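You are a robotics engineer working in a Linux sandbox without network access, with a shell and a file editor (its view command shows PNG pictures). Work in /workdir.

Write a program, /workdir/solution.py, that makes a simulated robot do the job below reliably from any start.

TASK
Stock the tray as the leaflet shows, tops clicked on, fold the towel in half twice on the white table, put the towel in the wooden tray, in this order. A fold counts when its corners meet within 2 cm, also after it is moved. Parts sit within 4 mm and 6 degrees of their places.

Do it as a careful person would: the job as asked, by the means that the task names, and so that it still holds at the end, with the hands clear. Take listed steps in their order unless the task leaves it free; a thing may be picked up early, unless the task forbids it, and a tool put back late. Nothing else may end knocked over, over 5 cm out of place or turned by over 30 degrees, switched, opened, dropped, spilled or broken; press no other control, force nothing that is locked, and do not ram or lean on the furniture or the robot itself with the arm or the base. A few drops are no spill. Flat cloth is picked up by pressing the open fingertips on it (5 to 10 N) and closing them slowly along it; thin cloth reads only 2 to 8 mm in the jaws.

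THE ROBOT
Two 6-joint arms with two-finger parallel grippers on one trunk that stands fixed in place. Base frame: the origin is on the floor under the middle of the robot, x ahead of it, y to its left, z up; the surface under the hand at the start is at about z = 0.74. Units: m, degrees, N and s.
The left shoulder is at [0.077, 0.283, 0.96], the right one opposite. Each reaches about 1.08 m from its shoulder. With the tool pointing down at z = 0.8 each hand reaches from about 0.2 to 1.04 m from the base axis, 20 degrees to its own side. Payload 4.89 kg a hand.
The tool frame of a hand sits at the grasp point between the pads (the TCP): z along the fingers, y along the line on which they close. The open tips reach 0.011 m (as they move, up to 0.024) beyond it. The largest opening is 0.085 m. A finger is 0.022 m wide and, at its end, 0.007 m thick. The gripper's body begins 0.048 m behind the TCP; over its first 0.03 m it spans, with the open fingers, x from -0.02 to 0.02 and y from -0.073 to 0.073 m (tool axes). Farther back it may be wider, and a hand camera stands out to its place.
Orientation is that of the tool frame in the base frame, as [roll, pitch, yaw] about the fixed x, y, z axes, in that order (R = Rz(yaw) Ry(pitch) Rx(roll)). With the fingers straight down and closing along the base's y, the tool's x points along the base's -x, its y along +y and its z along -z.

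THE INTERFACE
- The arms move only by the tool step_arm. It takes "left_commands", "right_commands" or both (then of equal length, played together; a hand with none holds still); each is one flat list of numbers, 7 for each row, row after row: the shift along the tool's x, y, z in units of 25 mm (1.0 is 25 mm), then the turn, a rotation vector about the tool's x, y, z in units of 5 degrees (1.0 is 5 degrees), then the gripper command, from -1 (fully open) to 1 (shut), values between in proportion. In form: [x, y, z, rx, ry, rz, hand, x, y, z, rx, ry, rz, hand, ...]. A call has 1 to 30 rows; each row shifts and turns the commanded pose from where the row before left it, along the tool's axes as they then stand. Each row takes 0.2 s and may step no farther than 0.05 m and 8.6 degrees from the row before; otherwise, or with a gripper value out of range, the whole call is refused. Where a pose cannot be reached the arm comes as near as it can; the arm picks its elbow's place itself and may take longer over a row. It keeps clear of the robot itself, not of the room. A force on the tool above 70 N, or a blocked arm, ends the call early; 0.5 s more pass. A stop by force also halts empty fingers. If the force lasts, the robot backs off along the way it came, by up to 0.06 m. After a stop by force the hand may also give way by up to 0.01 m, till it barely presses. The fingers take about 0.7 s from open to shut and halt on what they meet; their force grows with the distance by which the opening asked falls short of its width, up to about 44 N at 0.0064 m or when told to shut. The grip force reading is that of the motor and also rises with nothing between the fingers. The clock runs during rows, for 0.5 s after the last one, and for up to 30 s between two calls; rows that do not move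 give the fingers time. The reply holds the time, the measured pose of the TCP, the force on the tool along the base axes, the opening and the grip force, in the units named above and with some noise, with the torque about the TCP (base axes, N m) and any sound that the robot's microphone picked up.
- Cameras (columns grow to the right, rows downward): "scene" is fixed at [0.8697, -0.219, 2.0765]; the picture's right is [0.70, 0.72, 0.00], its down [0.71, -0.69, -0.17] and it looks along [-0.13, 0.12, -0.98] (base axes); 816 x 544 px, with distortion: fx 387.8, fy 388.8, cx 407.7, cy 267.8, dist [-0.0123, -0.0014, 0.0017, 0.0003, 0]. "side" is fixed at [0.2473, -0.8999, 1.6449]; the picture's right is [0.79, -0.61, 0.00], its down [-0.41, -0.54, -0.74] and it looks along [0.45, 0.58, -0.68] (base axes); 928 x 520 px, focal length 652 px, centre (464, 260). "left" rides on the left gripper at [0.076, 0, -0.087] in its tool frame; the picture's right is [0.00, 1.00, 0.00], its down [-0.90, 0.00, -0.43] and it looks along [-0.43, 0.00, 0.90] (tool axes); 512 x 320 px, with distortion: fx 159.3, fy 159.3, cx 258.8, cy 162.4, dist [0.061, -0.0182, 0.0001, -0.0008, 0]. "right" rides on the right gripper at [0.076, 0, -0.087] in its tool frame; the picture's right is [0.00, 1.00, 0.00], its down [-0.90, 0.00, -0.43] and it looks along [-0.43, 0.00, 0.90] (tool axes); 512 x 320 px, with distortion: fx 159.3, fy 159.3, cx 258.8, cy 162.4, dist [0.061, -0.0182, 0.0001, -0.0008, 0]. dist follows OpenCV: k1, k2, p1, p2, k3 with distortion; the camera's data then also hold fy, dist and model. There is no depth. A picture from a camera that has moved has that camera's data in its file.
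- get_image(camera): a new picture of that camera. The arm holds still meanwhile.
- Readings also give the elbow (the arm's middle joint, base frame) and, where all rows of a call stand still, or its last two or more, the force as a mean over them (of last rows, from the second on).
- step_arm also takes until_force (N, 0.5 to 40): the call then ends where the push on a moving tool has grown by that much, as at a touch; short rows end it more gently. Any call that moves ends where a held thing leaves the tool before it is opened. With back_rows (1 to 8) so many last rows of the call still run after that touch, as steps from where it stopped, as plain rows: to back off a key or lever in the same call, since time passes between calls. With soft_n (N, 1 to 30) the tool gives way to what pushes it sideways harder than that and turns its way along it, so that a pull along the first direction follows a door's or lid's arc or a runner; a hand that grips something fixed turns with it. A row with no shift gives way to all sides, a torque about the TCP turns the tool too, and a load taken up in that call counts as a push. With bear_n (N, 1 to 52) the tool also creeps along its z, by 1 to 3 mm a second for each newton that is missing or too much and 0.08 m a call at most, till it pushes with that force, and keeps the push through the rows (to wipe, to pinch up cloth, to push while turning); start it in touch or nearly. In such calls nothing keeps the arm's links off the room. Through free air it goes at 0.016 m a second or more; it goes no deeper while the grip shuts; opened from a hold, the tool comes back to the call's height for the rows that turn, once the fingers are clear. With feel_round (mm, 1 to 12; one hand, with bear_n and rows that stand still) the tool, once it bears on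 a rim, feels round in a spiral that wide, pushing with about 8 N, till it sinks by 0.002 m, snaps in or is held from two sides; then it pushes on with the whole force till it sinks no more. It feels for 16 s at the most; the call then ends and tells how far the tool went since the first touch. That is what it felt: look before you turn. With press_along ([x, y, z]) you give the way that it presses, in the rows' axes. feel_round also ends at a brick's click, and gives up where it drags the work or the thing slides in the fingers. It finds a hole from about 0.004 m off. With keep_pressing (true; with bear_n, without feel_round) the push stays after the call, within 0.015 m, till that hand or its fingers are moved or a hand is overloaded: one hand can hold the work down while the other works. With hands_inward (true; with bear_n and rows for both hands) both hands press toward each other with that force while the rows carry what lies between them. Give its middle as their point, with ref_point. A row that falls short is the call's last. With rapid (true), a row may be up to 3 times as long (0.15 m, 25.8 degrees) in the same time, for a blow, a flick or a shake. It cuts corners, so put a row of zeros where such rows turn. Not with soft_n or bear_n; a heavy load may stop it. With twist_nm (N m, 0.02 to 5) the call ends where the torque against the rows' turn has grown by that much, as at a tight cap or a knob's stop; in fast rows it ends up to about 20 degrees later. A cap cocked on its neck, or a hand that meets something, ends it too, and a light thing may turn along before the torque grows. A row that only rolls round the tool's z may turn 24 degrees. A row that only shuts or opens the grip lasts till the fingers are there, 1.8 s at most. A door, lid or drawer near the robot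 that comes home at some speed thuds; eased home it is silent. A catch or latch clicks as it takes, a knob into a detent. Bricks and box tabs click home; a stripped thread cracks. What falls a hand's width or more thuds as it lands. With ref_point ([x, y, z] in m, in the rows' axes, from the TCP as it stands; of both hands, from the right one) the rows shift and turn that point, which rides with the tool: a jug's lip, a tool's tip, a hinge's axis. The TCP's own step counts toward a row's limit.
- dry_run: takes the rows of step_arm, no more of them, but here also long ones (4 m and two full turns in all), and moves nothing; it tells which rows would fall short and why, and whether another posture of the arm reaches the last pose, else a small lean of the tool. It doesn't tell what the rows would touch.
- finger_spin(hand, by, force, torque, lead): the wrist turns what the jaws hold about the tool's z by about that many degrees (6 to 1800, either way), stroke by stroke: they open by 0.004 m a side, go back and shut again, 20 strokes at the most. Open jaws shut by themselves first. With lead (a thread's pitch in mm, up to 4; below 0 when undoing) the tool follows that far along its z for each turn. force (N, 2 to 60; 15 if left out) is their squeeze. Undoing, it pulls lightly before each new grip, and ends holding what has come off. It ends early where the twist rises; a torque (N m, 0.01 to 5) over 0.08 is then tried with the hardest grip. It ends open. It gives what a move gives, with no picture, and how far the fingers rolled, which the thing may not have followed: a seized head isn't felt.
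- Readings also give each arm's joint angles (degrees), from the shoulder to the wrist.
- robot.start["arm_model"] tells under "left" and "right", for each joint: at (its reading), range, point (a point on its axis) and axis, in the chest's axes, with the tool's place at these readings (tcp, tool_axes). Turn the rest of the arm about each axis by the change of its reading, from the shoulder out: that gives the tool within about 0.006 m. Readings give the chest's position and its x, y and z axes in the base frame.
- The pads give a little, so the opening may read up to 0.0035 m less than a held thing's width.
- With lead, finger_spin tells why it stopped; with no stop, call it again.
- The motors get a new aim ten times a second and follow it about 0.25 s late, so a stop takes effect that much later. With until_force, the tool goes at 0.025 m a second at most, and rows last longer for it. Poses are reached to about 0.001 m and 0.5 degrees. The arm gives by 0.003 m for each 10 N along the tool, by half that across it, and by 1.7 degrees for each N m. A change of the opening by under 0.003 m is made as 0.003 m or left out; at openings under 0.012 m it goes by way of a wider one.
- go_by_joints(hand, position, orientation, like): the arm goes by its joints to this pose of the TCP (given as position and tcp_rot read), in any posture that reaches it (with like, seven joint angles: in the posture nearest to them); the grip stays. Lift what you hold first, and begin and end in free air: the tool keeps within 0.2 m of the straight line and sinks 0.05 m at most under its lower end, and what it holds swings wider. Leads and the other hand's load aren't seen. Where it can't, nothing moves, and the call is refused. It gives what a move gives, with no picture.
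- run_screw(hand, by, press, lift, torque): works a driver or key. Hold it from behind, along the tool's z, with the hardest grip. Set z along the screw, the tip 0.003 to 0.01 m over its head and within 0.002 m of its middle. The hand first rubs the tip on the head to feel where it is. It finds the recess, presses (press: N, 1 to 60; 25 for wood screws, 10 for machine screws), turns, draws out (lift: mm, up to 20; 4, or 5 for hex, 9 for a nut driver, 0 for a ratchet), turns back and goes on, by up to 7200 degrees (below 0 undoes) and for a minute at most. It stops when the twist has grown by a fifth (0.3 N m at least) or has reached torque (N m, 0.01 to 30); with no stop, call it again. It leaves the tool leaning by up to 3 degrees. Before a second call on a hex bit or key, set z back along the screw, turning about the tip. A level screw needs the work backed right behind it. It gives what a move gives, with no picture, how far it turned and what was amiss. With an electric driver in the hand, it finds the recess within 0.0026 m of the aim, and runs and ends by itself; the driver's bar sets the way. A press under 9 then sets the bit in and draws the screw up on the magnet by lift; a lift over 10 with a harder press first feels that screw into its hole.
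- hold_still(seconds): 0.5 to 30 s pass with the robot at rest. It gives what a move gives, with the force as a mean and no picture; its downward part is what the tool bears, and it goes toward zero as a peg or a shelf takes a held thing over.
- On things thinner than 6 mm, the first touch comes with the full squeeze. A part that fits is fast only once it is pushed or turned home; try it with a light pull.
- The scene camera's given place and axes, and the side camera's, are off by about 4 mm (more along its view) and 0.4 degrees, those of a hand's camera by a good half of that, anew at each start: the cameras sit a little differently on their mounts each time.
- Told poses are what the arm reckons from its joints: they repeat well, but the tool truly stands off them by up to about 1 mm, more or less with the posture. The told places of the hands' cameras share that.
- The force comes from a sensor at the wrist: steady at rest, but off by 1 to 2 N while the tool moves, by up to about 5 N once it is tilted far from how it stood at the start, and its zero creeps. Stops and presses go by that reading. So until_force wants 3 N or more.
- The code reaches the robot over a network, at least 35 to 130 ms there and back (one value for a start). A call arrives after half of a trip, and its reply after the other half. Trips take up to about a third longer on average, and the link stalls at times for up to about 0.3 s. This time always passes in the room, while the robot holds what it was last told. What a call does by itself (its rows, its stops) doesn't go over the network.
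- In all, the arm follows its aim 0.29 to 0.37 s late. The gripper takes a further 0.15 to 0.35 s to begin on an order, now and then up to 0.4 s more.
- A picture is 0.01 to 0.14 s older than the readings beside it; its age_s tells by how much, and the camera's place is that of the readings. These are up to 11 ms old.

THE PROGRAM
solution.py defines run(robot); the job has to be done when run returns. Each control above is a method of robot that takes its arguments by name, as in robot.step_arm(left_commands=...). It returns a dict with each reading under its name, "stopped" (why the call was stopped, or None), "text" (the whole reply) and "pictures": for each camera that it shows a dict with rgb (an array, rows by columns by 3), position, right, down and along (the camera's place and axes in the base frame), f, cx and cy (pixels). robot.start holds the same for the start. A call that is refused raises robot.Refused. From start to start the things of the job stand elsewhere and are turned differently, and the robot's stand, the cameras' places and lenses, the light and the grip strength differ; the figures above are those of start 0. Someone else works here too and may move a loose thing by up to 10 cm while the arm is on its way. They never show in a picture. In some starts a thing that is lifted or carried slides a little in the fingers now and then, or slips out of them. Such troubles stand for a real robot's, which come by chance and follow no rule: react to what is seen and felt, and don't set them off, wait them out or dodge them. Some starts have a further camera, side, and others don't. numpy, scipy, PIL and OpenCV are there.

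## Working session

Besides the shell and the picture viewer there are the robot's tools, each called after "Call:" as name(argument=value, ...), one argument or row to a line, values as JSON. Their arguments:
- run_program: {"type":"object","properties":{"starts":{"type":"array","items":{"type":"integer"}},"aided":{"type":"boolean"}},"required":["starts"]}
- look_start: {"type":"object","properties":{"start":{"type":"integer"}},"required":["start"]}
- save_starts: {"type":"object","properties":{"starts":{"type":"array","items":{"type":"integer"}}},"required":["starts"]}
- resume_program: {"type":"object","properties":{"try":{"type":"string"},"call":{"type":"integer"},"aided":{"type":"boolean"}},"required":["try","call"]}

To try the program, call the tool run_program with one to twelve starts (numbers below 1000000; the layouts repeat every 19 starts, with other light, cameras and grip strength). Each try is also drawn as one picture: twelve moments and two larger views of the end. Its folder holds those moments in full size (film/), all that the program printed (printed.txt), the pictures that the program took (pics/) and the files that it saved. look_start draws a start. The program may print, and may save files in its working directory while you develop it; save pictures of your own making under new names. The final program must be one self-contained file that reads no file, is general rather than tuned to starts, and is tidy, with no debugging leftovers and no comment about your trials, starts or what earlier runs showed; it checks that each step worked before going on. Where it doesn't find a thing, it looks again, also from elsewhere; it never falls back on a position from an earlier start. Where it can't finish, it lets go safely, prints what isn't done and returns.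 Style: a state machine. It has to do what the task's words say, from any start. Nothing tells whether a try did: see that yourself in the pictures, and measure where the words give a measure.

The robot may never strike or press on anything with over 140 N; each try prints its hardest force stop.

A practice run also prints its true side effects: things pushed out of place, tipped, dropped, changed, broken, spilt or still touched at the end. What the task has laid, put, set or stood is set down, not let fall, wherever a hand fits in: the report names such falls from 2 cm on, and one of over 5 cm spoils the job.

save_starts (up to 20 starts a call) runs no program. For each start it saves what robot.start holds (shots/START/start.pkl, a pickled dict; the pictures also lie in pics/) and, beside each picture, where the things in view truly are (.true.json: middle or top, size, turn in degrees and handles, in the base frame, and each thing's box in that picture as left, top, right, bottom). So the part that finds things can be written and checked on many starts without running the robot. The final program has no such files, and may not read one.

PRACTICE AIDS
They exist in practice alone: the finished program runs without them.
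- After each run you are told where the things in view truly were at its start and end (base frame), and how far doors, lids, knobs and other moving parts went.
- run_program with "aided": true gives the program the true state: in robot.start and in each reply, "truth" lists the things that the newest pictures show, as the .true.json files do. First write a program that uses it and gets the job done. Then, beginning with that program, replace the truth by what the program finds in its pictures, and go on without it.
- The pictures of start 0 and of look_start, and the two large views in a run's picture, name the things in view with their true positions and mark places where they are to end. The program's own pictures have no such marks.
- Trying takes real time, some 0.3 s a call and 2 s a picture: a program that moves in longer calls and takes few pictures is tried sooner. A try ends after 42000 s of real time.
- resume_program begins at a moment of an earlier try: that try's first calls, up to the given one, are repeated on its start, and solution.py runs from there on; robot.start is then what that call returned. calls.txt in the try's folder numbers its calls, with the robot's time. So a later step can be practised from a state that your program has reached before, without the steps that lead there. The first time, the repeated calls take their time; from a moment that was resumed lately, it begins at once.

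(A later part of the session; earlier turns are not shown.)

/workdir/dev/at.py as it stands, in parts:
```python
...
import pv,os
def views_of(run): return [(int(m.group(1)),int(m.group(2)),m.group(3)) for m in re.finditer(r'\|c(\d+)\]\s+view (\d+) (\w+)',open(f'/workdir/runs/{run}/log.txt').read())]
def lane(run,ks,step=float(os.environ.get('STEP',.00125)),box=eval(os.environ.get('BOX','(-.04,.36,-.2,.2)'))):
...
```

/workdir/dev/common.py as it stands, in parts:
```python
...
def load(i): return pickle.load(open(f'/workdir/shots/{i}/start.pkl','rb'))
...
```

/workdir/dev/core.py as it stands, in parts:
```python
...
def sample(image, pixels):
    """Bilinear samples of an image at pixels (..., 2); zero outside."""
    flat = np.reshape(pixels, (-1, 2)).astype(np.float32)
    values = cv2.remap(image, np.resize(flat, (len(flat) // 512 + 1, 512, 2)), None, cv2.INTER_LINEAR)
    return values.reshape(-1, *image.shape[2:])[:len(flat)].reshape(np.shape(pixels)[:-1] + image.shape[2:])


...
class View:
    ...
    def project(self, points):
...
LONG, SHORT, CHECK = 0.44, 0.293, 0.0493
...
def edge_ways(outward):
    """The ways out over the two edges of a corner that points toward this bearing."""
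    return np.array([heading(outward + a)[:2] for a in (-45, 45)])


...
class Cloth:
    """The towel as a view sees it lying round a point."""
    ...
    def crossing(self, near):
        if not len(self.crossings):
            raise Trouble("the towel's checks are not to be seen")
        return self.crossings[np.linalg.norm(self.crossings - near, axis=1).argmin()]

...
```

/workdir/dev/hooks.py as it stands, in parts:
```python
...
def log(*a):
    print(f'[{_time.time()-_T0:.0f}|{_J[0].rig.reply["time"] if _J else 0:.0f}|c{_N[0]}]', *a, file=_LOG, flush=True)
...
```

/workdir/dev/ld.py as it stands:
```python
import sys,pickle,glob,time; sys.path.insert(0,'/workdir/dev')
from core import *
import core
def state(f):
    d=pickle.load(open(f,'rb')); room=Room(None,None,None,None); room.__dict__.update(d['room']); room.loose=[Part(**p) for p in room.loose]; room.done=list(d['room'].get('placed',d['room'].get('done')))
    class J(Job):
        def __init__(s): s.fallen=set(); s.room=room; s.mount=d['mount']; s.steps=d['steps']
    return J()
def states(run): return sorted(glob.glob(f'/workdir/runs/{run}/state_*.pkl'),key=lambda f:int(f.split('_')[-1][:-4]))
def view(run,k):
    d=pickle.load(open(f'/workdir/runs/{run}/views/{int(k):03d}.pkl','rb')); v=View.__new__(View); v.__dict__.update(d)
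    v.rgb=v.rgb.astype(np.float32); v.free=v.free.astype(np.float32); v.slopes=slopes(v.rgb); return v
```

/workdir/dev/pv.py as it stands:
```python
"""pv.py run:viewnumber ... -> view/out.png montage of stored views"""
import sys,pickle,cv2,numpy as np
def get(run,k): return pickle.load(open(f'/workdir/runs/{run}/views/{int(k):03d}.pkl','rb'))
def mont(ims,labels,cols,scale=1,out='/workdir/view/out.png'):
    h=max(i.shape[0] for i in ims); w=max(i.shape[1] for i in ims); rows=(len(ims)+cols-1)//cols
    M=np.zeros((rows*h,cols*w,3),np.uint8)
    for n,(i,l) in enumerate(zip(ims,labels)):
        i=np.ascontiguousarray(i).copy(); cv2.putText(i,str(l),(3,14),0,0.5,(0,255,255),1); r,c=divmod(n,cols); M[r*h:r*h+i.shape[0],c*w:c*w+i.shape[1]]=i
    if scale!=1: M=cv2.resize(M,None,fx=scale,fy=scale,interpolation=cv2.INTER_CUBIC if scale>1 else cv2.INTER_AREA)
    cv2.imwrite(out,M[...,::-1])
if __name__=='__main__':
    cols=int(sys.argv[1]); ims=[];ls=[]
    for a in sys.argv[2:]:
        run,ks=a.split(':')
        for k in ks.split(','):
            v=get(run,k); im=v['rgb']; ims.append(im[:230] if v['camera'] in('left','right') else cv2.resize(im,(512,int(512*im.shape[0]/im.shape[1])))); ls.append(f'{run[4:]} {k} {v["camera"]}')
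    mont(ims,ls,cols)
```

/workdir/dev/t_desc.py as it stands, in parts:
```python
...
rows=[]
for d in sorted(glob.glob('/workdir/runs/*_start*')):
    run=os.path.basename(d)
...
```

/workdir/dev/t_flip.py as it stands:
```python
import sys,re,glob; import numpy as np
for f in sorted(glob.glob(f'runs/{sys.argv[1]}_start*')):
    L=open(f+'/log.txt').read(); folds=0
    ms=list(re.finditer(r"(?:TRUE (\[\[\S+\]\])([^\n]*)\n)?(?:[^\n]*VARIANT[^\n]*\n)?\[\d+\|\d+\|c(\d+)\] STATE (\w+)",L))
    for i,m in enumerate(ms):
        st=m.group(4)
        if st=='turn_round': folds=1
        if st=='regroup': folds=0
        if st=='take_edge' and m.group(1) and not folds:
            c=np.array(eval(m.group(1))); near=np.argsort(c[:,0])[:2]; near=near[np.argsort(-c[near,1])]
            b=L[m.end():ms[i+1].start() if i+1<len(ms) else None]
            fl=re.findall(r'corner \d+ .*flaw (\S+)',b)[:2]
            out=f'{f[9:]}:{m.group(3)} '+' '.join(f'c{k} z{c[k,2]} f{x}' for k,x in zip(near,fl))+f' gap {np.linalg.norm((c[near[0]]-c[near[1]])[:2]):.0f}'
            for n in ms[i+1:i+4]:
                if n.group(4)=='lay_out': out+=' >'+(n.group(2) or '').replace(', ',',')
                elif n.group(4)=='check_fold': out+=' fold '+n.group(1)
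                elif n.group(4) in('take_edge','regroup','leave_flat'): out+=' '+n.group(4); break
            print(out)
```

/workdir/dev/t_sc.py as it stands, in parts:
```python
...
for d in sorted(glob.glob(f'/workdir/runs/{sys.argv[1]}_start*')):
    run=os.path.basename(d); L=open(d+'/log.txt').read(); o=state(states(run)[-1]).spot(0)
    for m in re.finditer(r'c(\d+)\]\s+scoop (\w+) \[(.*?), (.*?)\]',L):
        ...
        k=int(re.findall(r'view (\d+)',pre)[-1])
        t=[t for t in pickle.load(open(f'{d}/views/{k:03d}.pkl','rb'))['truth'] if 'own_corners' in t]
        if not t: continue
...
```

```bash
cd /workdir; python dev/t_flip.py 027 | cut -c1-150 | sort | head -90
```

```text
start39:370 c2 z2 f0 c3 z2 f0 gap 296 > L:c2[9,-1,-6] R:c3[-3,0,-12] leave_flat
start39:420 c1 z1 f0 c0 z1 f0 gap 288 > L:c1[-10,0,-26] R:c0[9,1,-20] leave_flat
start39:470 c2 z1 f0 c3 z1 f0 gap 297 > L:c2[7,0,-29] R:c3[-1,0,-23] leave_flat
start39:519 c1 z1 f0 c0 z1 f0 gap 288 > L:c1[-17,0,-27] R:c0[6,1,-25] leave_flat
start39:569 c2 z1 f0 c3 z1 f0 gap 292 > L:c2[9,0,-23] R:c3[5,1,-24] leave_flat
start39:626 c1 z1 f0 c0 z1 f0 gap 288 > L:c1[-7,0,-21] R:c0[2,0,-5] leave_flat
start39:676 c2 z1 f0 c3 z1 f0 gap 294 > L:c2[3,0,-24] R:c3[4,1,-26] leave_flat
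start39:725 c1 z1 f0 c0 z1 f0 gap 294 > L:c1[3,0,-31] R:c0[7,0,-20] leave_flat
start39:782 c2 z1 f0 c3 z1 f0 gap 296 > L:c2[4,0,-25] R:c3[-14,1,-20] leave_flat
start39:830 c1 z1 f0 c0 z1 f0 gap 288 > L:c1[-20,0,-28] R:c0[6,0,-29] fold [[103,-119,24],[54,151,1],[88,174,1],[87,-117,1]]
start42:374 c3 z1 f0 c2 z1 f0 gap 297 > L:c3[-4,1,-12] R:c2[9,1,-12] leave_flat
start42:424 c0 z1 f0 c1 z9 f0 gap 286 > L:c0[1,0,-17] R:c1[7,1,-19] leave_flat
start42:474 c3 z10 f0 c2 z1 f0 gap 291 > L:c3[-3,0,-31] R:c2[12,0,-26] leave_flat
start42:530 c0 z1 f0 c1 z3 f0 gap 292 > L:c0[7,0,-25] R:c1[-2,0,-11] leave_flat
start42:580 c3 z9 f0 c2 z1 f0 gap 291 > L:c3[-5,0,-3] R:c2[14,0,-27] leave_flat
start42:631 c0 z1 f0 c1 z11 f0 gap 285 > L:c0[3,0,-20] R:c1[1,0,-10] leave_flat
start42:680 c3 z12 f7 c2 z1 f0 gap 289 > L:c3[-1,1,-7] R:c2[1,0,-5] leave_flat
start42:731 c0 z1 f0 c1 z11 f0 gap 285 > L:c0[6,0,-22] R:c1[4,0,1] leave_flat
start42:781 c3 z11 f3 c2 z1 f0 gap 292 > L:c3[-5,0,-5] R:c2[13,0,-29] leave_flat
start42:832 c0 z1 f0 c1 z9 f0 gap 289 > L:c0[15,0,-24] R:c1[11,0,-14] fold [[59,154,14],[40,-134,8],[38,-139,1],[62,152,11]]
start43:386 c3 z1 f0 c2 z1 f0 gap 293 > L:c3[7,0,-19] R:c2[8,-1,-24] leave_flat
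start43:443 c0 z1 f0 c1 z2 f0 gap 290 > L:c0[4,0,-21] R:c1[-10,0,-3] regroup
start43:508 c0 z1 f0 c1 z5 f0 gap 296 > L:c0[7,0,-26] R:c1[-10,-1,-4] regroup
start43:593 c0 z1 f0 c1 z1 f0 gap 296 > L:c0[11,1,-30] R:c1[10,0,-27] leave_flat
start43:648 c3 z1 f0 c2 z1 f0 gap 292 > L:c3[-13,1,-31] R:c2[10,-1,-28] leave_flat
start43:698 c0 z1 f10 c1 z1 f0 gap 295 > L:c0[10,0,-25] R:c1[7,-1,-25] leave_flat
start43:754 c3 z1 f0 c2 z1 f0 gap 288 > L:c3[0,0,-23] R:c2[11,-1,-22] fold [[46,151,1],[40,-144,1],[39,-144,5],[45,142,3]]
start44:365 c0 z-1 f0 c1 z3 f0 gap 294 > L:c0[4,0,-28] R:c1[-4,1,-25] leave_flat
start44:427 c3 z1 f0 c2 z1 f0 gap 294 > L:c3[1,0,-19] R:c2[6,1,-26] leave_flat
start44:476 c0 z1 f0 c1 z2 f0 gap 294 > L:c0[3,-1,-20] R:c1[6,1,-16] leave_flat
start44:526 c3 z1 f0 c2 z1 f0 gap 293 > L:c3[0,1,-22] R:c2[10,1,-15] leave_flat
start44:576 c0 z1 f0 c1 z3 f0 gap 293 > L:c0[7,0,-30] R:c1[6,0,-24] leave_flat
start44:626 c3 z1 f0 c2 z1 f0 gap 292 > L:c3[-7,0,-17] R:c2[7,1,-29] leave_flat
start44:676 c0 z1 f0 c1 z2 f0 gap 289 > L:c0[7,0,-26] R:c1[-13,1,-21] leave_flat
start44:733 c3 z1 f0 c2 z1 f0 gap 291 > L:c3[-2,0,-17] R:c2[7,1,-22] leave_flat
start44:781 c0 z1 f0 c1 z1 f0 gap 290 > L:c0[20,-1,1] R:c1[-17,1,-20] leave_flat
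start44:838 c3 z1 f0 c2 z1 f0 gap 293 > L:c3[0,-1,-30] R:c2[5,1,-25] fold [[56,155,1],[51,-129,1],[54,-137,6],[51,153,4]]
start46:409 c1 z3 f0 c0 z1 f0 gap 290 > L:c1[6,0,-20] R:c0[21,0,-25] leave_flat
start46:460 c2 z1 f0 c3 z1 f2 gap 289 > L:c2[18,0,-22] R:c3[5,0,-29] leave_flat
start46:510 c1 z1 f0 c0 z1 f0 gap 294 > L:c1[-6,0,-41] R:c0[9,0,-13] leave_flat
start46:569 c2 z1 f0 c3 z1 f0 gap 291 > L:c2[13,0,-20] R:c3[5,0,-26] leave_flat
start46:619 c1 z1 f0 c0 z1 f2 gap 292 > L:c1[-12,0,-15] R:c0[16,1,-18] leave_flat
start46:671 c2 z1 f0 c3 z1 f0 gap 292 > L:c2[14,0,-22] R:c3[7,0,-27] leave_flat
start46:721 c1 z1 f0 c0 z1 f0 gap 297 > L:c1[-6,0,-19] R:c0[13,0,-32] leave_flat
start46:771 c2 z1 f0 c3 z1 f0 gap 293 > L:c2[15,0,-21] R:c3[0,0,-26] leave_flat
start46:821 c1 z1 f0 c0 z1 f0 gap 294 > L:c1[-9,1,-16] R:c0[13,0,-26] fold [[64,-158,2],[58,130,4],[58,135,1],[62,-156,1]]
start50:399 c0 z4 f0 c1 z9 f0 gap 294 > L:c0[8,-1,-20] R:c1[4,0,-16] leave_flat
start50:456 c3 z1 f0 c2 z1 f0 gap 291 > L:c3[-11,1,-12] R:c2[12,0,-30] leave_flat
start50:513 c0 z2 f0 c1 z8 f0 gap 291 > L:c0[2,0,-24] R:c1[-2,-1,1] leave_flat
start50:561 c3 z1 f0 c2 z1 f0 gap 297 > L:c3[-5,0,-27] R:c2[6,0,-29] leave_flat
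start50:610 c0 z3 f0 c1 z15 f0 gap 286 > L:c0[2,0,-19] R:c1[-4,0,6] regroup
start50:695 c0 z7 f0 c1 z16 f0 gap 285 take_edge
start50:724 c0 z-9 f34 c1 z11 f8 gap 280 take_edge
start50:746 c0 z-8 f35 c1 z21 f21 gap 264 take_edge
start50:768 c0 z-6 f34 c1 z20 f5 gap 267 regroup
start50:883 c0 z4 f0 c1 z14 f0 gap 288
start51:734 c0 z1 f0 c1 z7 f0 gap 296 > L:c0[6,0,-27] R:c1[-2,0,-22] fold [[88,146,9],[66,-139,9],[66,-146,2],[74,145,1]]
start53:1027 c3 z8 f0 c2 z1 f0 gap 295 take_edge
start53:1049 c3 z15 f0 c2 z1 f0 gap 284 take_edge
start53:1071 c3 z17 f5 c2 z-7 f0 gap 283 take_edge
start53:1093 c3 z17 f4 c2 z-6 f0 gap 282 regroup
start53:378 c2 z1 f0 c3 z1 f0 gap 293 > L:c2[4,0,-5] R:c3[-4,-1,-14] leave_flat
start53:428 c1 z1 f12 c0 z1 f0 gap 286 take_edge
start53:450 c1 z-16 f78 c0 z-5 f0 gap 285 > L:c1[15,-1,0] R:c0[-4,-1,-25] leave_flat
start53:489 c2 z1 f0 c3 z1 f0 gap 292 > L:c2[8,0,-29] R:c3[-7,-1,-27] leave_flat
start53:545 c1 z1 f56 c0 z1 f0 gap 290 regroup
start53:655 c1 z1 f0 c0 z1 f0 gap 296 take_edge
start53:691 c1 z-15 f64 c0 z-3 f0 gap 292 > L:c1[13,3,19] R:c0[-3,-1,-27] leave_flat
start53:737 c2 z1 f0 c3 z1 f0 gap 291 > L:c2[-1,0,-11] R:c3[13,-1,1] leave_flat
start53:794 c1 z1 f0 c0 z1 f0 gap 294 > L:c1[18,0,-17] R:c0[9,-1,-30] leave_flat
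start53:844 c2 z1 f0 c3 z1 f0 gap 289 take_edge
start53:873 c2 z-13 f58 c3 z-17 f14 gap 285 take_edge
start53:902 c2 z-14 f88 c3 z1 f349 gap 269 > L:c2[6,0,-20] R:c3[22,2,5] leave_flat
start53:934 c1 z1 f0 c0 z1 f0 gap 291 regroup
start54:414 c0 z1 f0 c1 z8 f0 gap 292 > L:c0[9,0,-28] R:c1[-2,-1,-7] leave_flat
start54:464 c3 z1 f0 c2 z1 f0 gap 292 > L:c3[-15,0,-23] R:c2[10,0,-29] leave_flat
start54:515 c0 z1 f0 c1 z13 f0 gap 286 > L:c0[10,0,-22] R:c1[4,0,-10] leave_flat
start54:567 c3 z1 f0 c2 z1 f0 gap 293 > L:c3[-3,0,-7] R:c2[12,0,-20] leave_flat
start54:619 c0 z1 f0 c1 z10 f0 gap 288 > L:c0[4,1,-26] R:c1[0,-1,-11] leave_flat
start54:677 c3 z1 f0 c2 z1 f0 gap 295 > L:c3[-10,0,-22] R:c2[13,0,-28] leave_flat
start54:729 c0 z1 f0 c1 z9 f0 gap 289 > L:c0[-3,0,-27] R:c1[-4,0,-2] leave_flat
start54:780 c3 z1 f0 c2 z1 f0 gap 295 > L:c3[9,0,-28] R:c2[11,0,-26] leave_flat
start54:832 c0 z1 f0 c1 z15 f0 gap 282 > L:c0[9,0,-23] R:c1[2,-2,9] fold [[58,139,1],[80,-139,17],[60,-148,1],[62,144,1]]
start55:399 c0 z2 f0 c1 z8 f0 gap 293 > L:c0[-1,0,-19] R:c1[-7,0,-22] leave_flat
start55:450 c3 z3 f0 c2 z4 f0 gap 295 > L:c3[3,0,-13] R:c2[13,0,-17] leave_flat
start55:502 c0 z1 f0 c1 z6 f0 gap 292 > L:c0[7,0,-23] R:c1[-6,0,-25] leave_flat
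start55:552 c3 z1 f0 c2 z3 f0 gap 295 > L:c3[-2,0,-26] R:c2[12,0,-28] leave_flat
start55:603 c0 z1 f0 c1 z3 f0 gap 292 > L:c0[10,1,-23] R:c1[-17,0,-1] leave_flat
start55:655 c3 z1 f0 c2 z4 f0 gap 294 > L:c3[-2,0,-21] R:c2[13,0,-25] leave_flat
start55:707 c0 z1 f0 c1 z16 f0 gap 288 take_edge
```

```bash
cd /workdir; sed -n 1,140p dev/src/b_vision.py; ls runs | cut -c1-3 | uniq -c | tail -8
```

```text
# ---------------------------------------------------------------- pictures

def sample(image, pixels):
    """Bilinear samples of an image at pixels (..., 2); zero outside."""
    flat = np.reshape(pixels, (-1, 2)).astype(np.float32)
    values = cv2.remap(image, np.resize(flat, (len(flat) // 512 + 1, 512, 2)), None, cv2.INTER_LINEAR)
    return values.reshape(-1, *image.shape[2:])[:len(flat)].reshape(np.shape(pixels)[:-1] + image.shape[2:])


def slopes(rgb):
    smooth = cv2.GaussianBlur(np.float32(rgb @ [0.3, 0.4, 0.3]), (0, 0), 0.6)
    return np.dstack([cv2.Sobel(smooth, cv2.CV_32F, *d, scale=1 / 8) for d in ((1, 0), (0, 1))])


def table_white(rgb):
    """The colour of the lit table: that of the picture's bright, nearly grey pixels."""
    pixels = rgb[::3, ::3].reshape(-1, 3)
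    grey = pixels[np.ptp(pixels, axis=1) <= 0.22 * pixels.max(axis=1)]
    level = grey.min(axis=1)
    return np.median(grey[level >= np.percentile(level, 75)], axis=0) + 1 if len(grey) else np.full(3, 200.0)


def redness(colours):
    """0 off the towel's stripes, 0.05 to 0.2 on them and more than twice that where they cross."""
    r, g, b = np.moveaxis(colours, -1, 0)
    red, yellow = (r - g) / (r + g + 0.03), (g - b) / (r + g + 0.03)
    not_wood = ramp((yellow - 0.02) / np.maximum(red, 0.01), 0.5, 0.35) * ramp(yellow, 0.12, 0.08) * ramp(r, 0.12, 0.2)
    return np.float32(red * ramp(r - g, 0.02, 0.05) * not_wood)


def tints(colours):
    """How much each colour, given as a share of the table's white, looks like each material."""
    r, g, b = np.moveaxis(colours, -1, 0)
    top = colours.max(axis=-1) + 0.03
    hue = (g - b) / (np.maximum(r - b, 0) + 0.02)
    return {"wood": ramp((r - b) / top, 0.2, 0.35) * ramp(hue, 0.2, 0.33) * ramp(hue, 0.95, 0.8),
            "oil": ramp((g - b) / top, 0.15, 0.35) * ramp(hue, 0.8, 1.0),
            "vinegar": ramp((r - g) / top, 0.2, 0.35) * ramp(hue, 0.25, 0.1),
            "black": ramp(top, 0.5, 0.3) * ramp(np.ptp(colours, axis=-1), 0.17, 0.09)}


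class View:
    """A picture with its camera. mount: the camera's shift (m) and turn (rad) from where it is told to be."""

    def __init__(self, picture, mount):
        self.rgb = picture["rgb"].astype(np.float32)
        self.told = np.array(picture["position"]), np.array([picture[k] for k in ("right", "down", "along")])
        self.focal = np.array([picture["f"], picture.get("fy", picture["f"])])
        self.middle = np.array([picture["cx"], picture["cy"]])
        self.dist = np.zeros(5) if picture.get("dist") is None else np.array(picture["dist"], float)
        self.free = np.ones(self.rgb.shape[:2], np.float32)
        self.slopes, self.white = slopes(self.rgb), table_white(self.rgb)
        self.remount(mount)

    def remount(self, mount):
        position, axes = self.told
        self.position = position + mount[:3] @ axes
        self.axes = Rotation.from_rotvec(mount[3:]).as_matrix() @ axes

    def project(self, points):
        c = (points - self.position) @ self.axes.T
        x, y = (np.clip(c[..., k] / np.maximum(c[..., 2], 1e-3), -2, 2) for k in (0, 1))
        k1, k2, p1, p2, k3 = self.dist
        r2 = np.minimum(x * x + y * y, 4.0)
        bulge = 1 + r2 * (k1 + r2 * (k2 + r2 * k3))
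        bent = x * bulge + 2 * p1 * x * y + p2 * (r2 + 2 * x * x), y * bulge + 2 * p2 * x * y + p1 * (r2 + 2 * y * y)
        return np.stack(bent, -1) * self.focal + self.middle

    def rays(self, pixels):
        flat = (np.reshape(pixels, (-1, 1, 2)) - self.middle) / self.focal
        xy = cv2.undistortPoints(flat, np.eye(3), self.dist)[:, 0]
        return unit(np.c_[xy, np.ones(len(xy))] @ self.axes).reshape(*np.shape(pixels)[:-1], 3)

    def tinted(self, tint):
        """The view with no edges but those of what has this tint."""
        view = copy.copy(self)
        view.slopes = slopes(np.dstack([100 - 100 * tints(self.rgb / self.white)[tint]] * 3))
        return view

    def sees(self, points):
        return sample(self.free, self.project(points)) > 0.9

    def cover(self, points):
        """Marks what lies between these points as unseen."""
        points = points[(points - self.position) @ self.axes[2] > 0]
        if len(points):
            cv2.fillConvexPoly(self.free, cv2.convexHull(np.round(self.project(points)).astype(np.int32)), 0.0)

    def hide(self, spheres):
        """Marks what these spheres cover as unseen."""
        for *centre, radius in spheres:
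            sight = centre - self.position
            if sight @ self.axes[2] > radius:
                self.cover(centre + radius * circle(14) @ frame(sight).T)

    def normals(self, points, tangents):
        pixels = self.project(points)
        return pixels, unit(self.project(points + 1e-4 * tangents) - pixels)[..., ::-1] * [1, -1]

    def agreement(self, outline, shifts):
        """How well an outline, moved by each shift, runs along the picture's edges (up to 1).

        An outline is its points, its tangents and the side on which it is lighter (zeros if that is not known)."""
        points, tangents, lighter = outline
        pixels, n = self.normals(points, tangents)
        sign = np.sign(((self.project(points + 1e-4 * lighter) - pixels) * n).sum(1)) * lighter.any(axis=1)
        pixels = self.project(points + shifts[:, None])
        free, g = sample(self.free, pixels), sample(self.slopes, pixels)
        across, along = g[..., 0] * n[:, 0] + g[..., 1] * n[:, 1], g[..., 0] * n[:, 1] - g[..., 1] * n[:, 0]
        power = across ** 2 + along ** 2
        score = np.where(sign, sign * across / (np.sqrt(power) + 6), 0.6 * (across ** 2 - along ** 2) / (power + 6))
        weight = np.where(sign, 2 / max(np.count_nonzero(sign), 12), 1 / max(np.sum(sign == 0), 30))
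        return (score * free) @ weight / np.maximum(free @ weight, 0.7 * weight.sum() + 1e-9)

    def nearest_edges(self, pixels, normals, reach):
        """Where, along each normal, the clearest edge lies, and how far it is to be trusted."""
        steps = np.arange(-reach - 1, reach + 1.01, 0.5)
        line = pixels[:, None] + normals[:, None] * steps[:, None]
        values = sample(self.rgb, line)
        values = (values[:, :-2] + 2 * values[:, 1:-1] + values[:, 2:]) / 4
        slope, offsets = np.linalg.norm(values[:, 2:] - values[:, :-2], axis=-1), steps[2:-2]
        k = np.clip(np.argmax(slope * np.exp(-0.5 * (offsets / reach) ** 2), axis=1), 1, len(offsets) - 2)
        a, b, c = (slope[np.arange(len(k)), k + j] for j in (-1, 0, 1))
        peak = offsets[k] + 0.5 * np.clip(0.5 * (c - a) / np.maximum(2 * b - a - c, 1e-3), -1, 1)
        return pixels + normals * peak[:, None], b / (b + 15) * (sample(self.free, line).min(axis=1) > 0.99)


def fit_outline(views, outline, start, spread, reaches=(4, 2.5, 2), mounted=False):
    """Fits parameters so that outline(parameters, view) lies on edges; returns them and the share that does.

    With mounted, the last six parameters are the mount of the views' camera."""
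    def placed(x, view):
        if mounted:
            view.remount(x[-6:])
        return outline(x, view)

    def misses(u):
        return np.concatenate([t * ((v.project(placed(start + u * spread, v)[0]) - q) * n).sum(1) for v, n, q, t in marks] + [0.3 * u])
      1 021
      1 022
     12 023
      1 024
      1 025
     12 026
     12 027
     12 028
```

```bash
cd /workdir; cat > dev/t_ear.py <<'E'
"""dataset of corner patches: t_ear.py runs... -> /tmp/ears.pkl"""
import sys,re,os; sys.path.insert(0,'/workdir/dev')
from ld import *
ID={(8,30):0,(30,39):1,(15,39):2,(8,15):3}
out=[]
for d in sorted(glob.glob('/workdir/runs/*_start*')):
    run=os.path.basename(d)
    if run[:3] not in sys.argv[1:] or not os.path.exists(d+'/log.txt'): continue
    last={}; st=''
    for line in open(d+'/log.txt'):
        m=re.search(r'view (\d+) (\w+)',line)
        if m: last[m.group(2)]=int(m.group(1))
        m=re.search(r'STATE (\w+)',line)
        if m: st=m.group(1)
        m=re.search(r'c(\d+)\]\s+(corner|uppermost) (135|225) (\[.*?\]) ([\[(].*?[\])]) flaw (\S+)',line)
        if not m or st=='spread' or float(m.group(6))>50: continue
        pat=np.array(eval(m.group(5)),float); pat=pat*1000 if pat.max()<1 else pat
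        key=tuple(sorted(int(round(x)) for x in pat))
        if key not in ID: continue
        o=int(m.group(3)); v=view(run,last['left' if o==135 else 'right']); p=np.array(eval(m.group(4)))/1000
        t=[t for t in (v.truth or []) if 'own_corners' in t]
        if not t: continue
        c=np.array(t[0]['own_corners'])[ID[key]]
        cl=Cloth(v,p,.15); ways=edge_ways(o); cr=cl.crossing(p[:2]-pat/1000@ways)
        steps=np.array([cr-cl.crossing(cr-CHECK*w) for w in ways])/CHECK
        inside=np.stack(np.meshgrid(*[np.arange(-.012,.052,.001)]*2),-1)
        pl=cr+(pat/1000-inside)@steps; P=np.dstack([pl,np.full(pl.shape[:2],p[2])])
        patch=sample(v.rgb,v.project(P))/v.white
        out.append(dict(run=run,call=int(m.group(1)),st=st,id=ID[key],uv=np.round(ways@(p-c)[:2]*1000),z=round((c[2]-.74)*1000),patch=np.float32(patch),flaw=float(m.group(6)),dist=np.linalg.norm(v.position-p)))
pickle.dump(out,open('/tmp/ears.pkl','wb')); print(len(out))
E
time python dev/t_ear.py 026 027 028
cat > dev/t_ear2.py <<'E'
import sys; sys.path.insert(0,'/workdir/dev')
from ld import *
import pv
D=pickle.load(open('/tmp/ears.pkl','rb'))
def ear(patch):
    lum=cv2.GaussianBlur(np.log(patch[...,0]+.05),(0,0),1.3)
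    gu,gv=np.gradient(lum); e=np.sqrt(np.maximum(gu*gv,0))[15:,15:][::-1]
    n=len(e)
    return max(np.median(np.diagonal(e,k-n)) for k in range(8,34))*1000
for d in D: d['s']=ear(d['patch']); d['d']=d['uv'].sum()/1.414
D.sort(key=lambda d:-d['s'])
for lo,hi in((-20,4),(4,7),(7,10),(10,13),(13,16),(16,99)):
    s=[d['s'] for d in D if lo<=d['d']<hi]; print(lo,hi,len(s),np.round(np.percentile(s,[0,10,50,90,99,100]),1) if s else '')
S=D[:45]+[d for d in D[45:] if d['d']>10][:27]
pv.mont([cv2.resize(np.uint8(np.clip(d['patch']*210,0,255)),(128,128)) for d in S],[f"{d['s']:.0f} d{d['d']:.0f} z{d['z']} {d['st'][0]}" for d in S],12)
E
python dev/t_ear2.py
```

```text
781
-20 4 707 [ 0.   2.   4.8 10.  14.8 23.8]
4 7 30 [ 2.3  5.7 14.1 28.3 74.5 92.2]
7 10 17 [ 6.7 10.3 25.8 44.3 78.3 83.4]
10 13 9 [ 10.5  21.4  57.   98.4 113.2 114.8]
13 16 6 [17.8 18.8 37.  64.9 74.2 75.2]
16 99 6 [24.  24.1 46.4 50.2 50.3 50.3]
real	0m15.428s
user	0m11.209s
sys	0m2.848s
```

View /workdir/view/out.png

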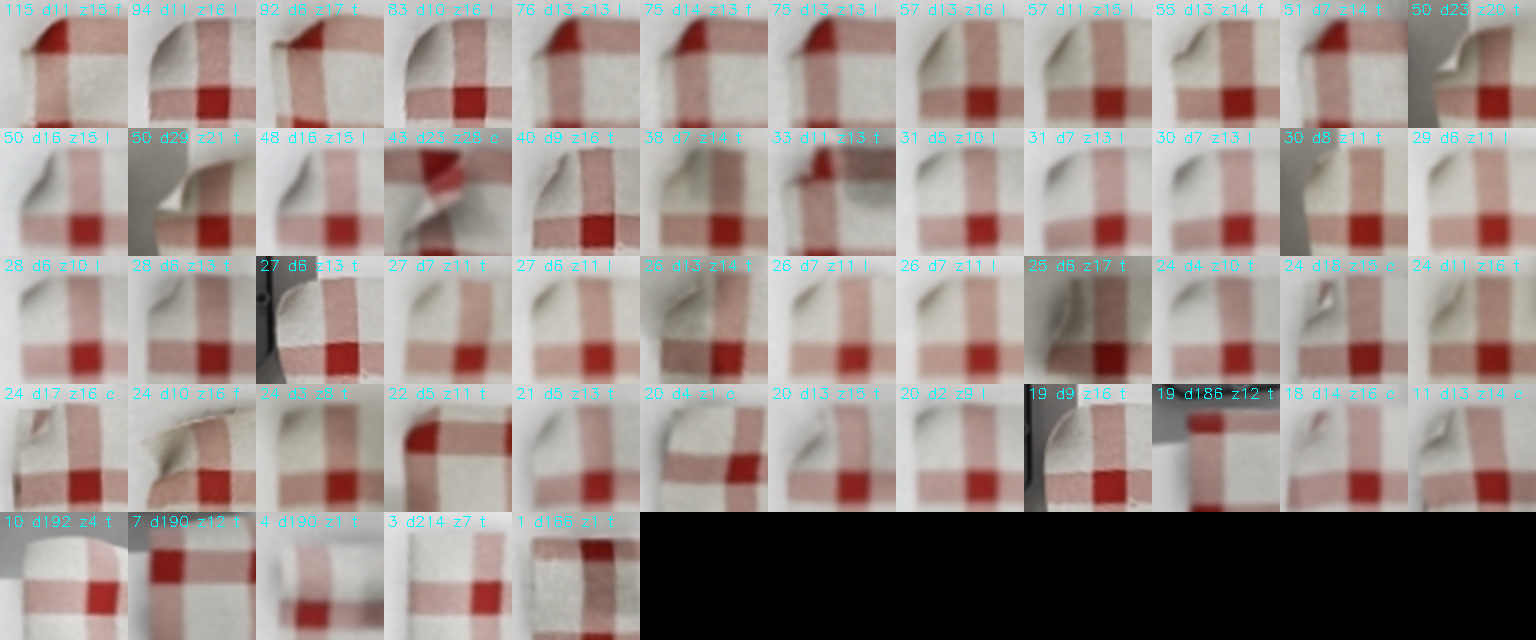

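```bash
cd /workdir; cat dev/src/e_worker.py; sed -n '/^class Chart/,/^def /p' dev/src/b_vision.py; grep -n "def hollow" -A8 dev/src/d_room.py; cat dev/mock.py; cat dev/ed.py
```

```text
# ---------------------------------------------------------------- looking, going, taking and setting down

ORIGIN = np.zeros(3), np.eye(3)


class Worker:
    def __init__(self, robot):
        self.rig, self.room = Rig(robot), None
        self.mount = {camera: np.zeros(6) for camera in ("left", "right", "scene", "side")}
        self.held, self.taken = dict.fromkeys(HANDS), {}
        self.fallen, self.strayed, self.missed = set(), set(), []

    def view(self, camera):
        view = View(self.rig.picture(camera), self.mount[camera])
        for hand in HANDS:
            pose, spheres = self.rig.pose(hand), hand_spheres(min(self.rig.width(hand), OPEN))
            view.hide(carried(spheres[:-5] if hand == camera else spheres, pose) + [0, 0, 0, 0.002])
            if hand != camera:
                view.hide(arm_spheres(hand, pose) + [0, 0, 0, 0.008])
        return view

    def bulk(self, hand, opening=0.0):
        """The spheres of a hand with what it holds, or with all the room between its fingers, in tool axes."""
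        width = min(max(self.rig.width(hand), opening), OPEN)
        inner = [self.held[hand].spheres()] if self.held[hand] else [hand_spheres(share * width)[:18] for share in (0, 0.33, 0.66)]
        return np.vstack([hand_spheres(width)] + inner)

    def way(self, hand, goal, opening=0.0):
        plan = self.room.low_way if self.held[hand] else self.room.way
        return plan(hand, self.rig.pose(hand), goal, self.bulk(hand, opening))

    def travel(self, opening=None, **goals):
        """Takes the named hands to their poses over whatever is in the way; an idle hand makes room first."""
        ways = {hand: self.way(hand, goal, opening or 0.0) for hand, goal in goals.items()}
        for hand, way in ways.items():
            idle, there = OTHER[hand], whole_arm(OTHER[hand], self.rig.pose(OTHER[hand]))
            if idle not in goals and goals[hand] is not PARKED[hand] and effort(self.rig.pose(idle), PARKED[idle]) > 0.5 \
                    and min(between(whole_arm(hand, pose), there) for pose in sweep(way, 12)) < 0.1:
                self.travel(**{idle: PARKED[idle]})
        openings = {}
        for hand in ways if opening is not None else ():
            if opening > self.rig.opening[hand] and ways[hand][0][0][2] > self.rig.pose(hand)[0][2] + 0.01:
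                self.rig.go(hand, ways[hand].pop(0))
            openings[hand] = opening
        self.follow(ways, openings)

    def follow(self, ways, openings):
        def short():
            return max(np.linalg.norm(self.rig.pose(hand)[0] - way[-1][0]) for hand, way in ways.items())

        stopped = self.rig.move(ways, 0.45 if any(self.held[hand] for hand in ways) else 1.0, openings, rest=1)
        if not stopped and short() > 0.002:
            stopped = self.rig.settle(ways)
        if stopped or short() > 0.012:
            raise Trouble(f"a hand did not get where it should ({stopped})")

    def safe(self, hand, p, R=None):
        """The pose at p, raised till it is well clear of everything."""
        for rise in np.arange(0, 0.2, 0.02):
            pose = leaning(hand, p + rise * UP, 0) if R is None else (p + rise * UP, R)
            if self.room.clearance(hand, [pose], hand_spheres(OPEN)) > 0.025:
                return pose
        return PARKED[hand]

    def examine(self, hand, part, like, opening=OPEN):
        """Looks at a part from close above and corrects its pose. Returns whether it is there."""
        room, misses = self.room, 0
        for _ in range(4):
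            point = part.point(part.kind.telling) if part.upright or part.name == "pourer" else part.middle()
            distance = 0.17 if part.lying and part.name != "pourer" else 0.125
            self.travel(opening, **{hand: room.lookout(hand, point, like, opening, distance + 0.02 * misses)})
            view = room.bare(self.view(hand)) if part.name in self.fallen else self.view(hand)
            if part.name == "pourer":
                chart = Chart(point - 0.045, point + 0.045, 0.001)
                plug = chart.peaks(likeness("pourer", chart, view)[0] * chart.near(point, 0.025))[0][1]
                seen = fit_part([view], "pourer", resting("pourer", room.ground(plug)), 0.0048)
            else:
                seen = fit_part([view], part.name, resting(part.name, room.ground(point), part.name in self.fallen), 0.02)
            if seen.score < part.kind.sure:
                if misses:
                    return False
                like, misses = turn(UP, -50 * SIDE[hand]) @ like, 1
                continue
            off = apart(seen.foot, part.foot)
            part.foot, part.axes, part.score = seen.foot, seen.axes, seen.score
            if off < (0.005 if part.name in self.fallen else 0.015):
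                break
        return True

    def check_others(self, hand, target):
        """The other loose parts have to be where they were, for a load is carried low between them."""
        views = [self.view(hand), self.view("scene")]
        for part in self.room.loose:
            seeing = [view for view, reach in zip(views, (0.35, np.inf))
                      if apart(view.position, part.foot) < reach and view.sees(part.middle() + 0.025 * circle(6)).all()]
            scores = [best_pose([view], part.name, [(part.foot, part.axes)], square(0.008, 0.002)).score for view in seeing]
            if part is not target and part.name not in self.strayed and max(scores, default=1) < part.kind.sure - 0.17:
                self.strayed.add(part.name)
                raise Trouble(f"the {part.name} has been moved")

    def has(self, hand):
        """Whether the hand still holds its part."""
        return self.held[hand] is not None and self.rig.width(hand) > self.taken[hand].width / 2

    def lower(self, hand, pose):
        """Goes down to a pose, slowly at the end, till something bears. Returns how far above the pose that was."""
        if not self.rig.go(hand, raised(pose, 0.004), pace=0.1, until_force=5):
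            self.rig.go(hand, raised(pose, -0.009), pace=0.03, until_force=4)
        return self.rig.pose(hand)[0][2] - pose[0][2]

    def shut_on(self, hand, part, grasp):
        """Shuts the jaws on a part and notes how it sits in them."""
        self.rig.grip(hand, 0.0)
        if not grasp.width - 0.0055 < self.rig.width(hand) < grasp.width + 0.003:
            self.missed.append(part.middle())
            self.rig.grip(hand, grasp.opening)
            raise Trouble(f"the {part.name} is not in the jaws")
        held = part.moved(self.rig.pose(hand), ORIGIN)
        self.held[hand] = Part(part.name, held.foot * [1, 0, 1], frame(held.axes[:, 2] * [1, 0, 1]))
        self.taken[hand] = grasp

    def take(self, hand, part, grasp):
        self.travel(grasp.opening, **{hand: raised(grasp.pose, part.posts()[:, 3].max() + 0.04 - grasp.pose[0][2])})
        if self.rig.go(hand, grasp.pose, pace=0.1, until_force=6, rest=1):
            self.rig.shift(hand, 0.05 * UP)
            raise Trouble(f"the fingers met something on the way to the {part.name}")
        self.shut_on(hand, part, grasp)
        self.room.loose.remove(part)
        self.rig.shift(hand, 0.01 * UP, pace=0.15)

    def let_go(self, hand):
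        """Opens the hand a little and draws it back along its fingers, till they are clear of the part."""
        depth = tip_reach(0) + 0.012 - self.held[hand].spheres()[:, 2].min()
        self.rig.grip(hand, self.rig.width(hand) + 0.016, rows=3)
        self.held[hand] = None
        self.rig.shift(hand, -depth * self.rig.pose(hand)[1][:, 2], pace=0.4)
class Chart:
    """A level grid over a part of the room; rows run along x, columns along y."""

    def __init__(self, low, high, step):
        self.low, self.step = np.array(low[:2], float), step
        self.xy = np.stack(np.meshgrid(*[np.arange(a, b, step) for a, b in zip(self.low, high)], indexing="ij"), -1)

    def points(self, z):
        return np.dstack([self.xy, np.full(self.xy.shape[:2], z)])

    def draw(self, view, z):
        """The view's colours, as shares of white, as they would lie at height z, and where it sees them."""
        pixels = view.project(self.points(z))
        return sample(view.rgb, pixels) / view.white, sample(view.free, pixels)

    def read(self, image, points):
        return sample(np.float32(image), (np.asarray(points)[..., 1::-1] - self.low[::-1]) / self.step)

    def kernel(self, reach):
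        a = np.arange(-round(reach / self.step), round(reach / self.step) + 1) * self.step
        return np.stack(np.meshgrid(a, a, indexing="ij"), -1)

    def disc(self, radius):
        return np.uint8(np.linalg.norm(self.kernel(radius), axis=-1) <= radius)

    def around(self, image, outer, inner=-1.0):
        """The mean of the image over a disc or ring about each cell."""
        r = np.linalg.norm(self.kernel(outer), axis=-1)
        return mean_under(image, (r <= outer) & (r > inner))

    def near(self, point, radius):
        return np.linalg.norm(self.xy - point[:2], axis=-1) < radius

    def route(self, toll, start, goal):
        """The smoothed points of the way between two points on which the least toll is paid."""
        xy, toll = self.xy.reshape(-1, 2), toll.ravel()
        tree = cKDTree(xy)
        i, j = tree.query_pairs(2.3 * self.step, output_type="ndarray").T
        graph = coo_matrix((np.linalg.norm(xy[i] - xy[j], axis=1) * (toll[i] + toll[j]), (i, j)), (len(xy), len(xy)))
        cells, last = [tree.query(start[:2])[1]], tree.query(goal[:2])[1]
        onward = csgraph.dijkstra(graph, directed=False, indices=last, return_predecessors=True)[1]
        while cells[-1] != last:
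            cells.append(onward[cells[-1]])
        return np.vstack([start[:2], gaussian_filter1d(xy[cells], 1.2, axis=0, mode="nearest"), goal[:2]])

    def peaks(self, score, count=1, gap=0.0):
        score, found = score.copy(), []
        for _ in range(count):
            k = np.unravel_index(score.argmax(), score.shape)
            found.append((score[k], self.xy[k]))
            score[self.near(self.xy[k], gap)] = -np.inf
        return found


# ---------------------------------------------------------------- the table and what stands fast on it

def rectangle(size, count):
46:    def hollow(self):
47-        return at(self.tray, TRAY_FLOOR) + turn(UP, self.tray[2]) @ HOLLOW_MIDDLE
48-
49-    def seated(self, step):
50-        """The part of a step as it stands in its place."""
51-        name, well = step
52-        return Part(name, self.well(well) + SEAT.get(name, 0) * UP, np.eye(3))
53-
54-    def bare(self, view):
"""kinematic check of the towel states in all layouts"""
import sys,glob,json,collections; sys.path.insert(0,'/workdir/dev')
from ld import *
from t_face import joints
def layout(i):
    T={t['name']+str('top' in t):t for f in glob.glob(f'/workdir/shots/{i}/pics/*.true.json') for t in json.load(open(f))['things']}
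    x0,y0=T['white tableTrue']['top'][:2]; l=T.get('leafletFalse',{'centre':[x0+.123,y0-.105],'yaw':-90})
    room=Room(np.array([x0,y0]),np.array([x0-.165,y0-.295,0]),np.array([x0-.25,y0+.415,0]),np.array([*l['centre'][:2],l['yaw']+90]))
    room.done=list(STEPS)
    return room
REC=collections.defaultdict(list)
class MRig(Rig):
    def __init__(s,job): s.job=job; s.P=dict(PARKED); s.opening=dict.fromkeys(HANDS,OPEN); s.clicks=0; s.emptied=set()
    def pose(s,h): return s.P[h]
    def reaches(s,stages): return all(posture(h,p,16,157) for st in stages for h,p in st.items()) and (s.job.dip>50 or s.job.room.table[0]>.8)
    def width(s,h): return max(s.opening[h],.002)
    def play(s,paths,openings=None,**o):
        n=len(next(iter(paths.values()))); job=s.job
        for k in range(n):
            prev=dict(s.P)
            for h in paths: s.P[h]=paths[h][k]; s.opening[h]=float(np.broadcast_to((openings or {}).get(h,s.opening[h]),n)[k])
            S={h:np.vstack([arms(h,s.P[h]),carried(hand_spheres(s.opening[h]),s.P[h])]) for h in HANDS}
            d=between(S['left'],S['right'])
            for h in paths:
                j=joints(h,s.P[h]); j0=joints(h,prev[h]); sp=S[h]; e=job.room.table[0]-.35
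                posts=job.room.posts()
                tr=job.room.tray; pts=sp[:,:3]
                g=job.room.fixed_gap(pts)
                things=(np.minimum(g,post_gap(pts,posts))-sp[:,3]).min()
                body=np.r_[0:len(sp)-len(hand_spheres(0)),len(sp)-len(hand_spheres(0))+18:len(sp)]
                table=(np.hypot(np.maximum(e-pts[:,0],0),np.maximum(pts[:,2]-.74,0))-sp[:,3])[body].min()
                step=max(abs(a-b) for a,b in zip(j[:6],j0[:6]))
                REC[job.state,h].append((job.no,j[1],j[2],j[3],j[4],j[5],j[6],things*1000,table*1000,d*1000,step))
                if np.linalg.norm(s.P[h][0]-prev[h][0])>.05 or angle_between(s.P[h][1],prev[h][1])>8.6: print('ROW TOO LONG',job.state)
        job.time+=n*.2+.5
def arms(hand,pose):
    (p,R),side=pose,SIDE[hand]; base,flange=np.array([.06,.42*side,.96]),p-.242*R[:,2]; out=heading(azimuth(hand,flange)); across=np.array([-out[1],out[0],0.])
    link=unit(np.cross(R[:,2],across)); wrist=flange-.1*link; sh=np.radians(joints(hand,pose)[1])
    J=np.array([base+.425*(np.sin(sh)*out+np.cos(sh)*UP),wrist+.127*side*across,wrist,flange]); J=np.vstack([np.linspace(*J[:2],6),J[2:]])
    return np.c_[J,np.full(len(J),.062)]
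CNT=[0]
class FC:
    there=True
    def beyond(s,*a): return .02,.022
    def __init__(s,v,p,reach=0): s.p=np.array(p)
    points=property(lambda s: s.p[:2]+[.04,0]+np.random.uniform(-1,1,(900,2))*[.073,.11])
    def extreme(s,o): return s.p+[0,0,0]+np.random.rand()*1e-4
    def outline(s,o): return s.p.copy()
    def corner(s,o):
        CNT[0]+=1; return Corner(s.p.copy(),(.015,.039),100*(CNT[0] in (2,3)))
    def stacked(s,o): return Corner(s.p.copy(),(.015,.039),0)
    def uppermost(s,o,n,p): return Corner(np.array(n),p,0)
    def flattened(s,o,n,p): return n
core.Cloth=FC
class M(Job):
    def __init__(s,i,first):
        core.Rig=lambda r:None; Job.__init__(s,None); s.rig=MRig(s); s.room=layout(i); s.no=i; s.steps=[]; s.time=0; s.first=first; s.tips=0
    def view(s,c): return None
    def stretch(s,most):
        gap=most-(.045 if s.state!='spread' else .1)
        more=(gap-apart(s.tip('left'),s.tip('right')))/2
        s.both({h:(s.rig.pose(h)[0]+more*SIDE[h]*LEFT,s.rig.pose(h)[1]) for h in HANDS}); s.lines={h:s.tip(h)[1] for h in HANDS}; return gap
def go(i,first):
    CNT[0]=0; job=M(i,first); r=job.room
    core.towel_mask=lambda chart,v,z: chart.near(r.table+[-.2,.1 if first=='left' else -.1],.08)
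    def le(views,top):
        job.tips+=len(views)>1
        return at(top,top[2]-(.25 if job.rounds<2 else .5)),list(np.random.rand(3))
    core.lowest_end=le
    state=job.stocked
    while state:
        job.state=state.__name__; state=state()
    return job.time
if __name__=='__main__':
    for i in ([int(a) for a in sys.argv[1:]] or [0,1,3,7,8,16,17,18]):
        for first in HANDS:
            try: t=go(i,first)
            except Trouble as e: print(i,first,e)
    print('time',t)
    for (st,h),r in REC.items():
        r=np.array(r); f=lambda k,m: f"{r[m(r[:,k]),k]:.0f}@{r[m(r[:,k]),0]:.0f}"; a,b=np.argmin,np.argmax
        print(f"{st:12} {h[0]} sh {f(1,a):7} el {f(2,a):6} {f(2,b):7} nod {f(3,a):6} {f(3,b):7} j5 {f(4,a):6} {f(4,b):7} roll {f(5,a):8} {f(5,b):7} d {f(6,a):7} things {f(7,a):7} table {f(8,a):7} arms {f(9,a):7} step {f(10,b)}")
def _p(f): return '/workdir/dev/src/'+(f if f.endswith('.py') else f+'.py')
def sub(f,a,b,n=1):
    p=_p(f); s=open(p).read(); assert s.count(a)>=1,(f,a); open(p,'w').write(s.replace(a,b) if n==0 else s.replace(a,b,n))
def cut(f,a,b,new):
    """replaces from the start of a to the start of b (None: end of file)"""
    p=_p(f); s=open(p).read(); i=s.index(a); j=len(s) if b is None else s.index(b,i+1); open(p,'w').write(s[:i]+new+s[j:])
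```

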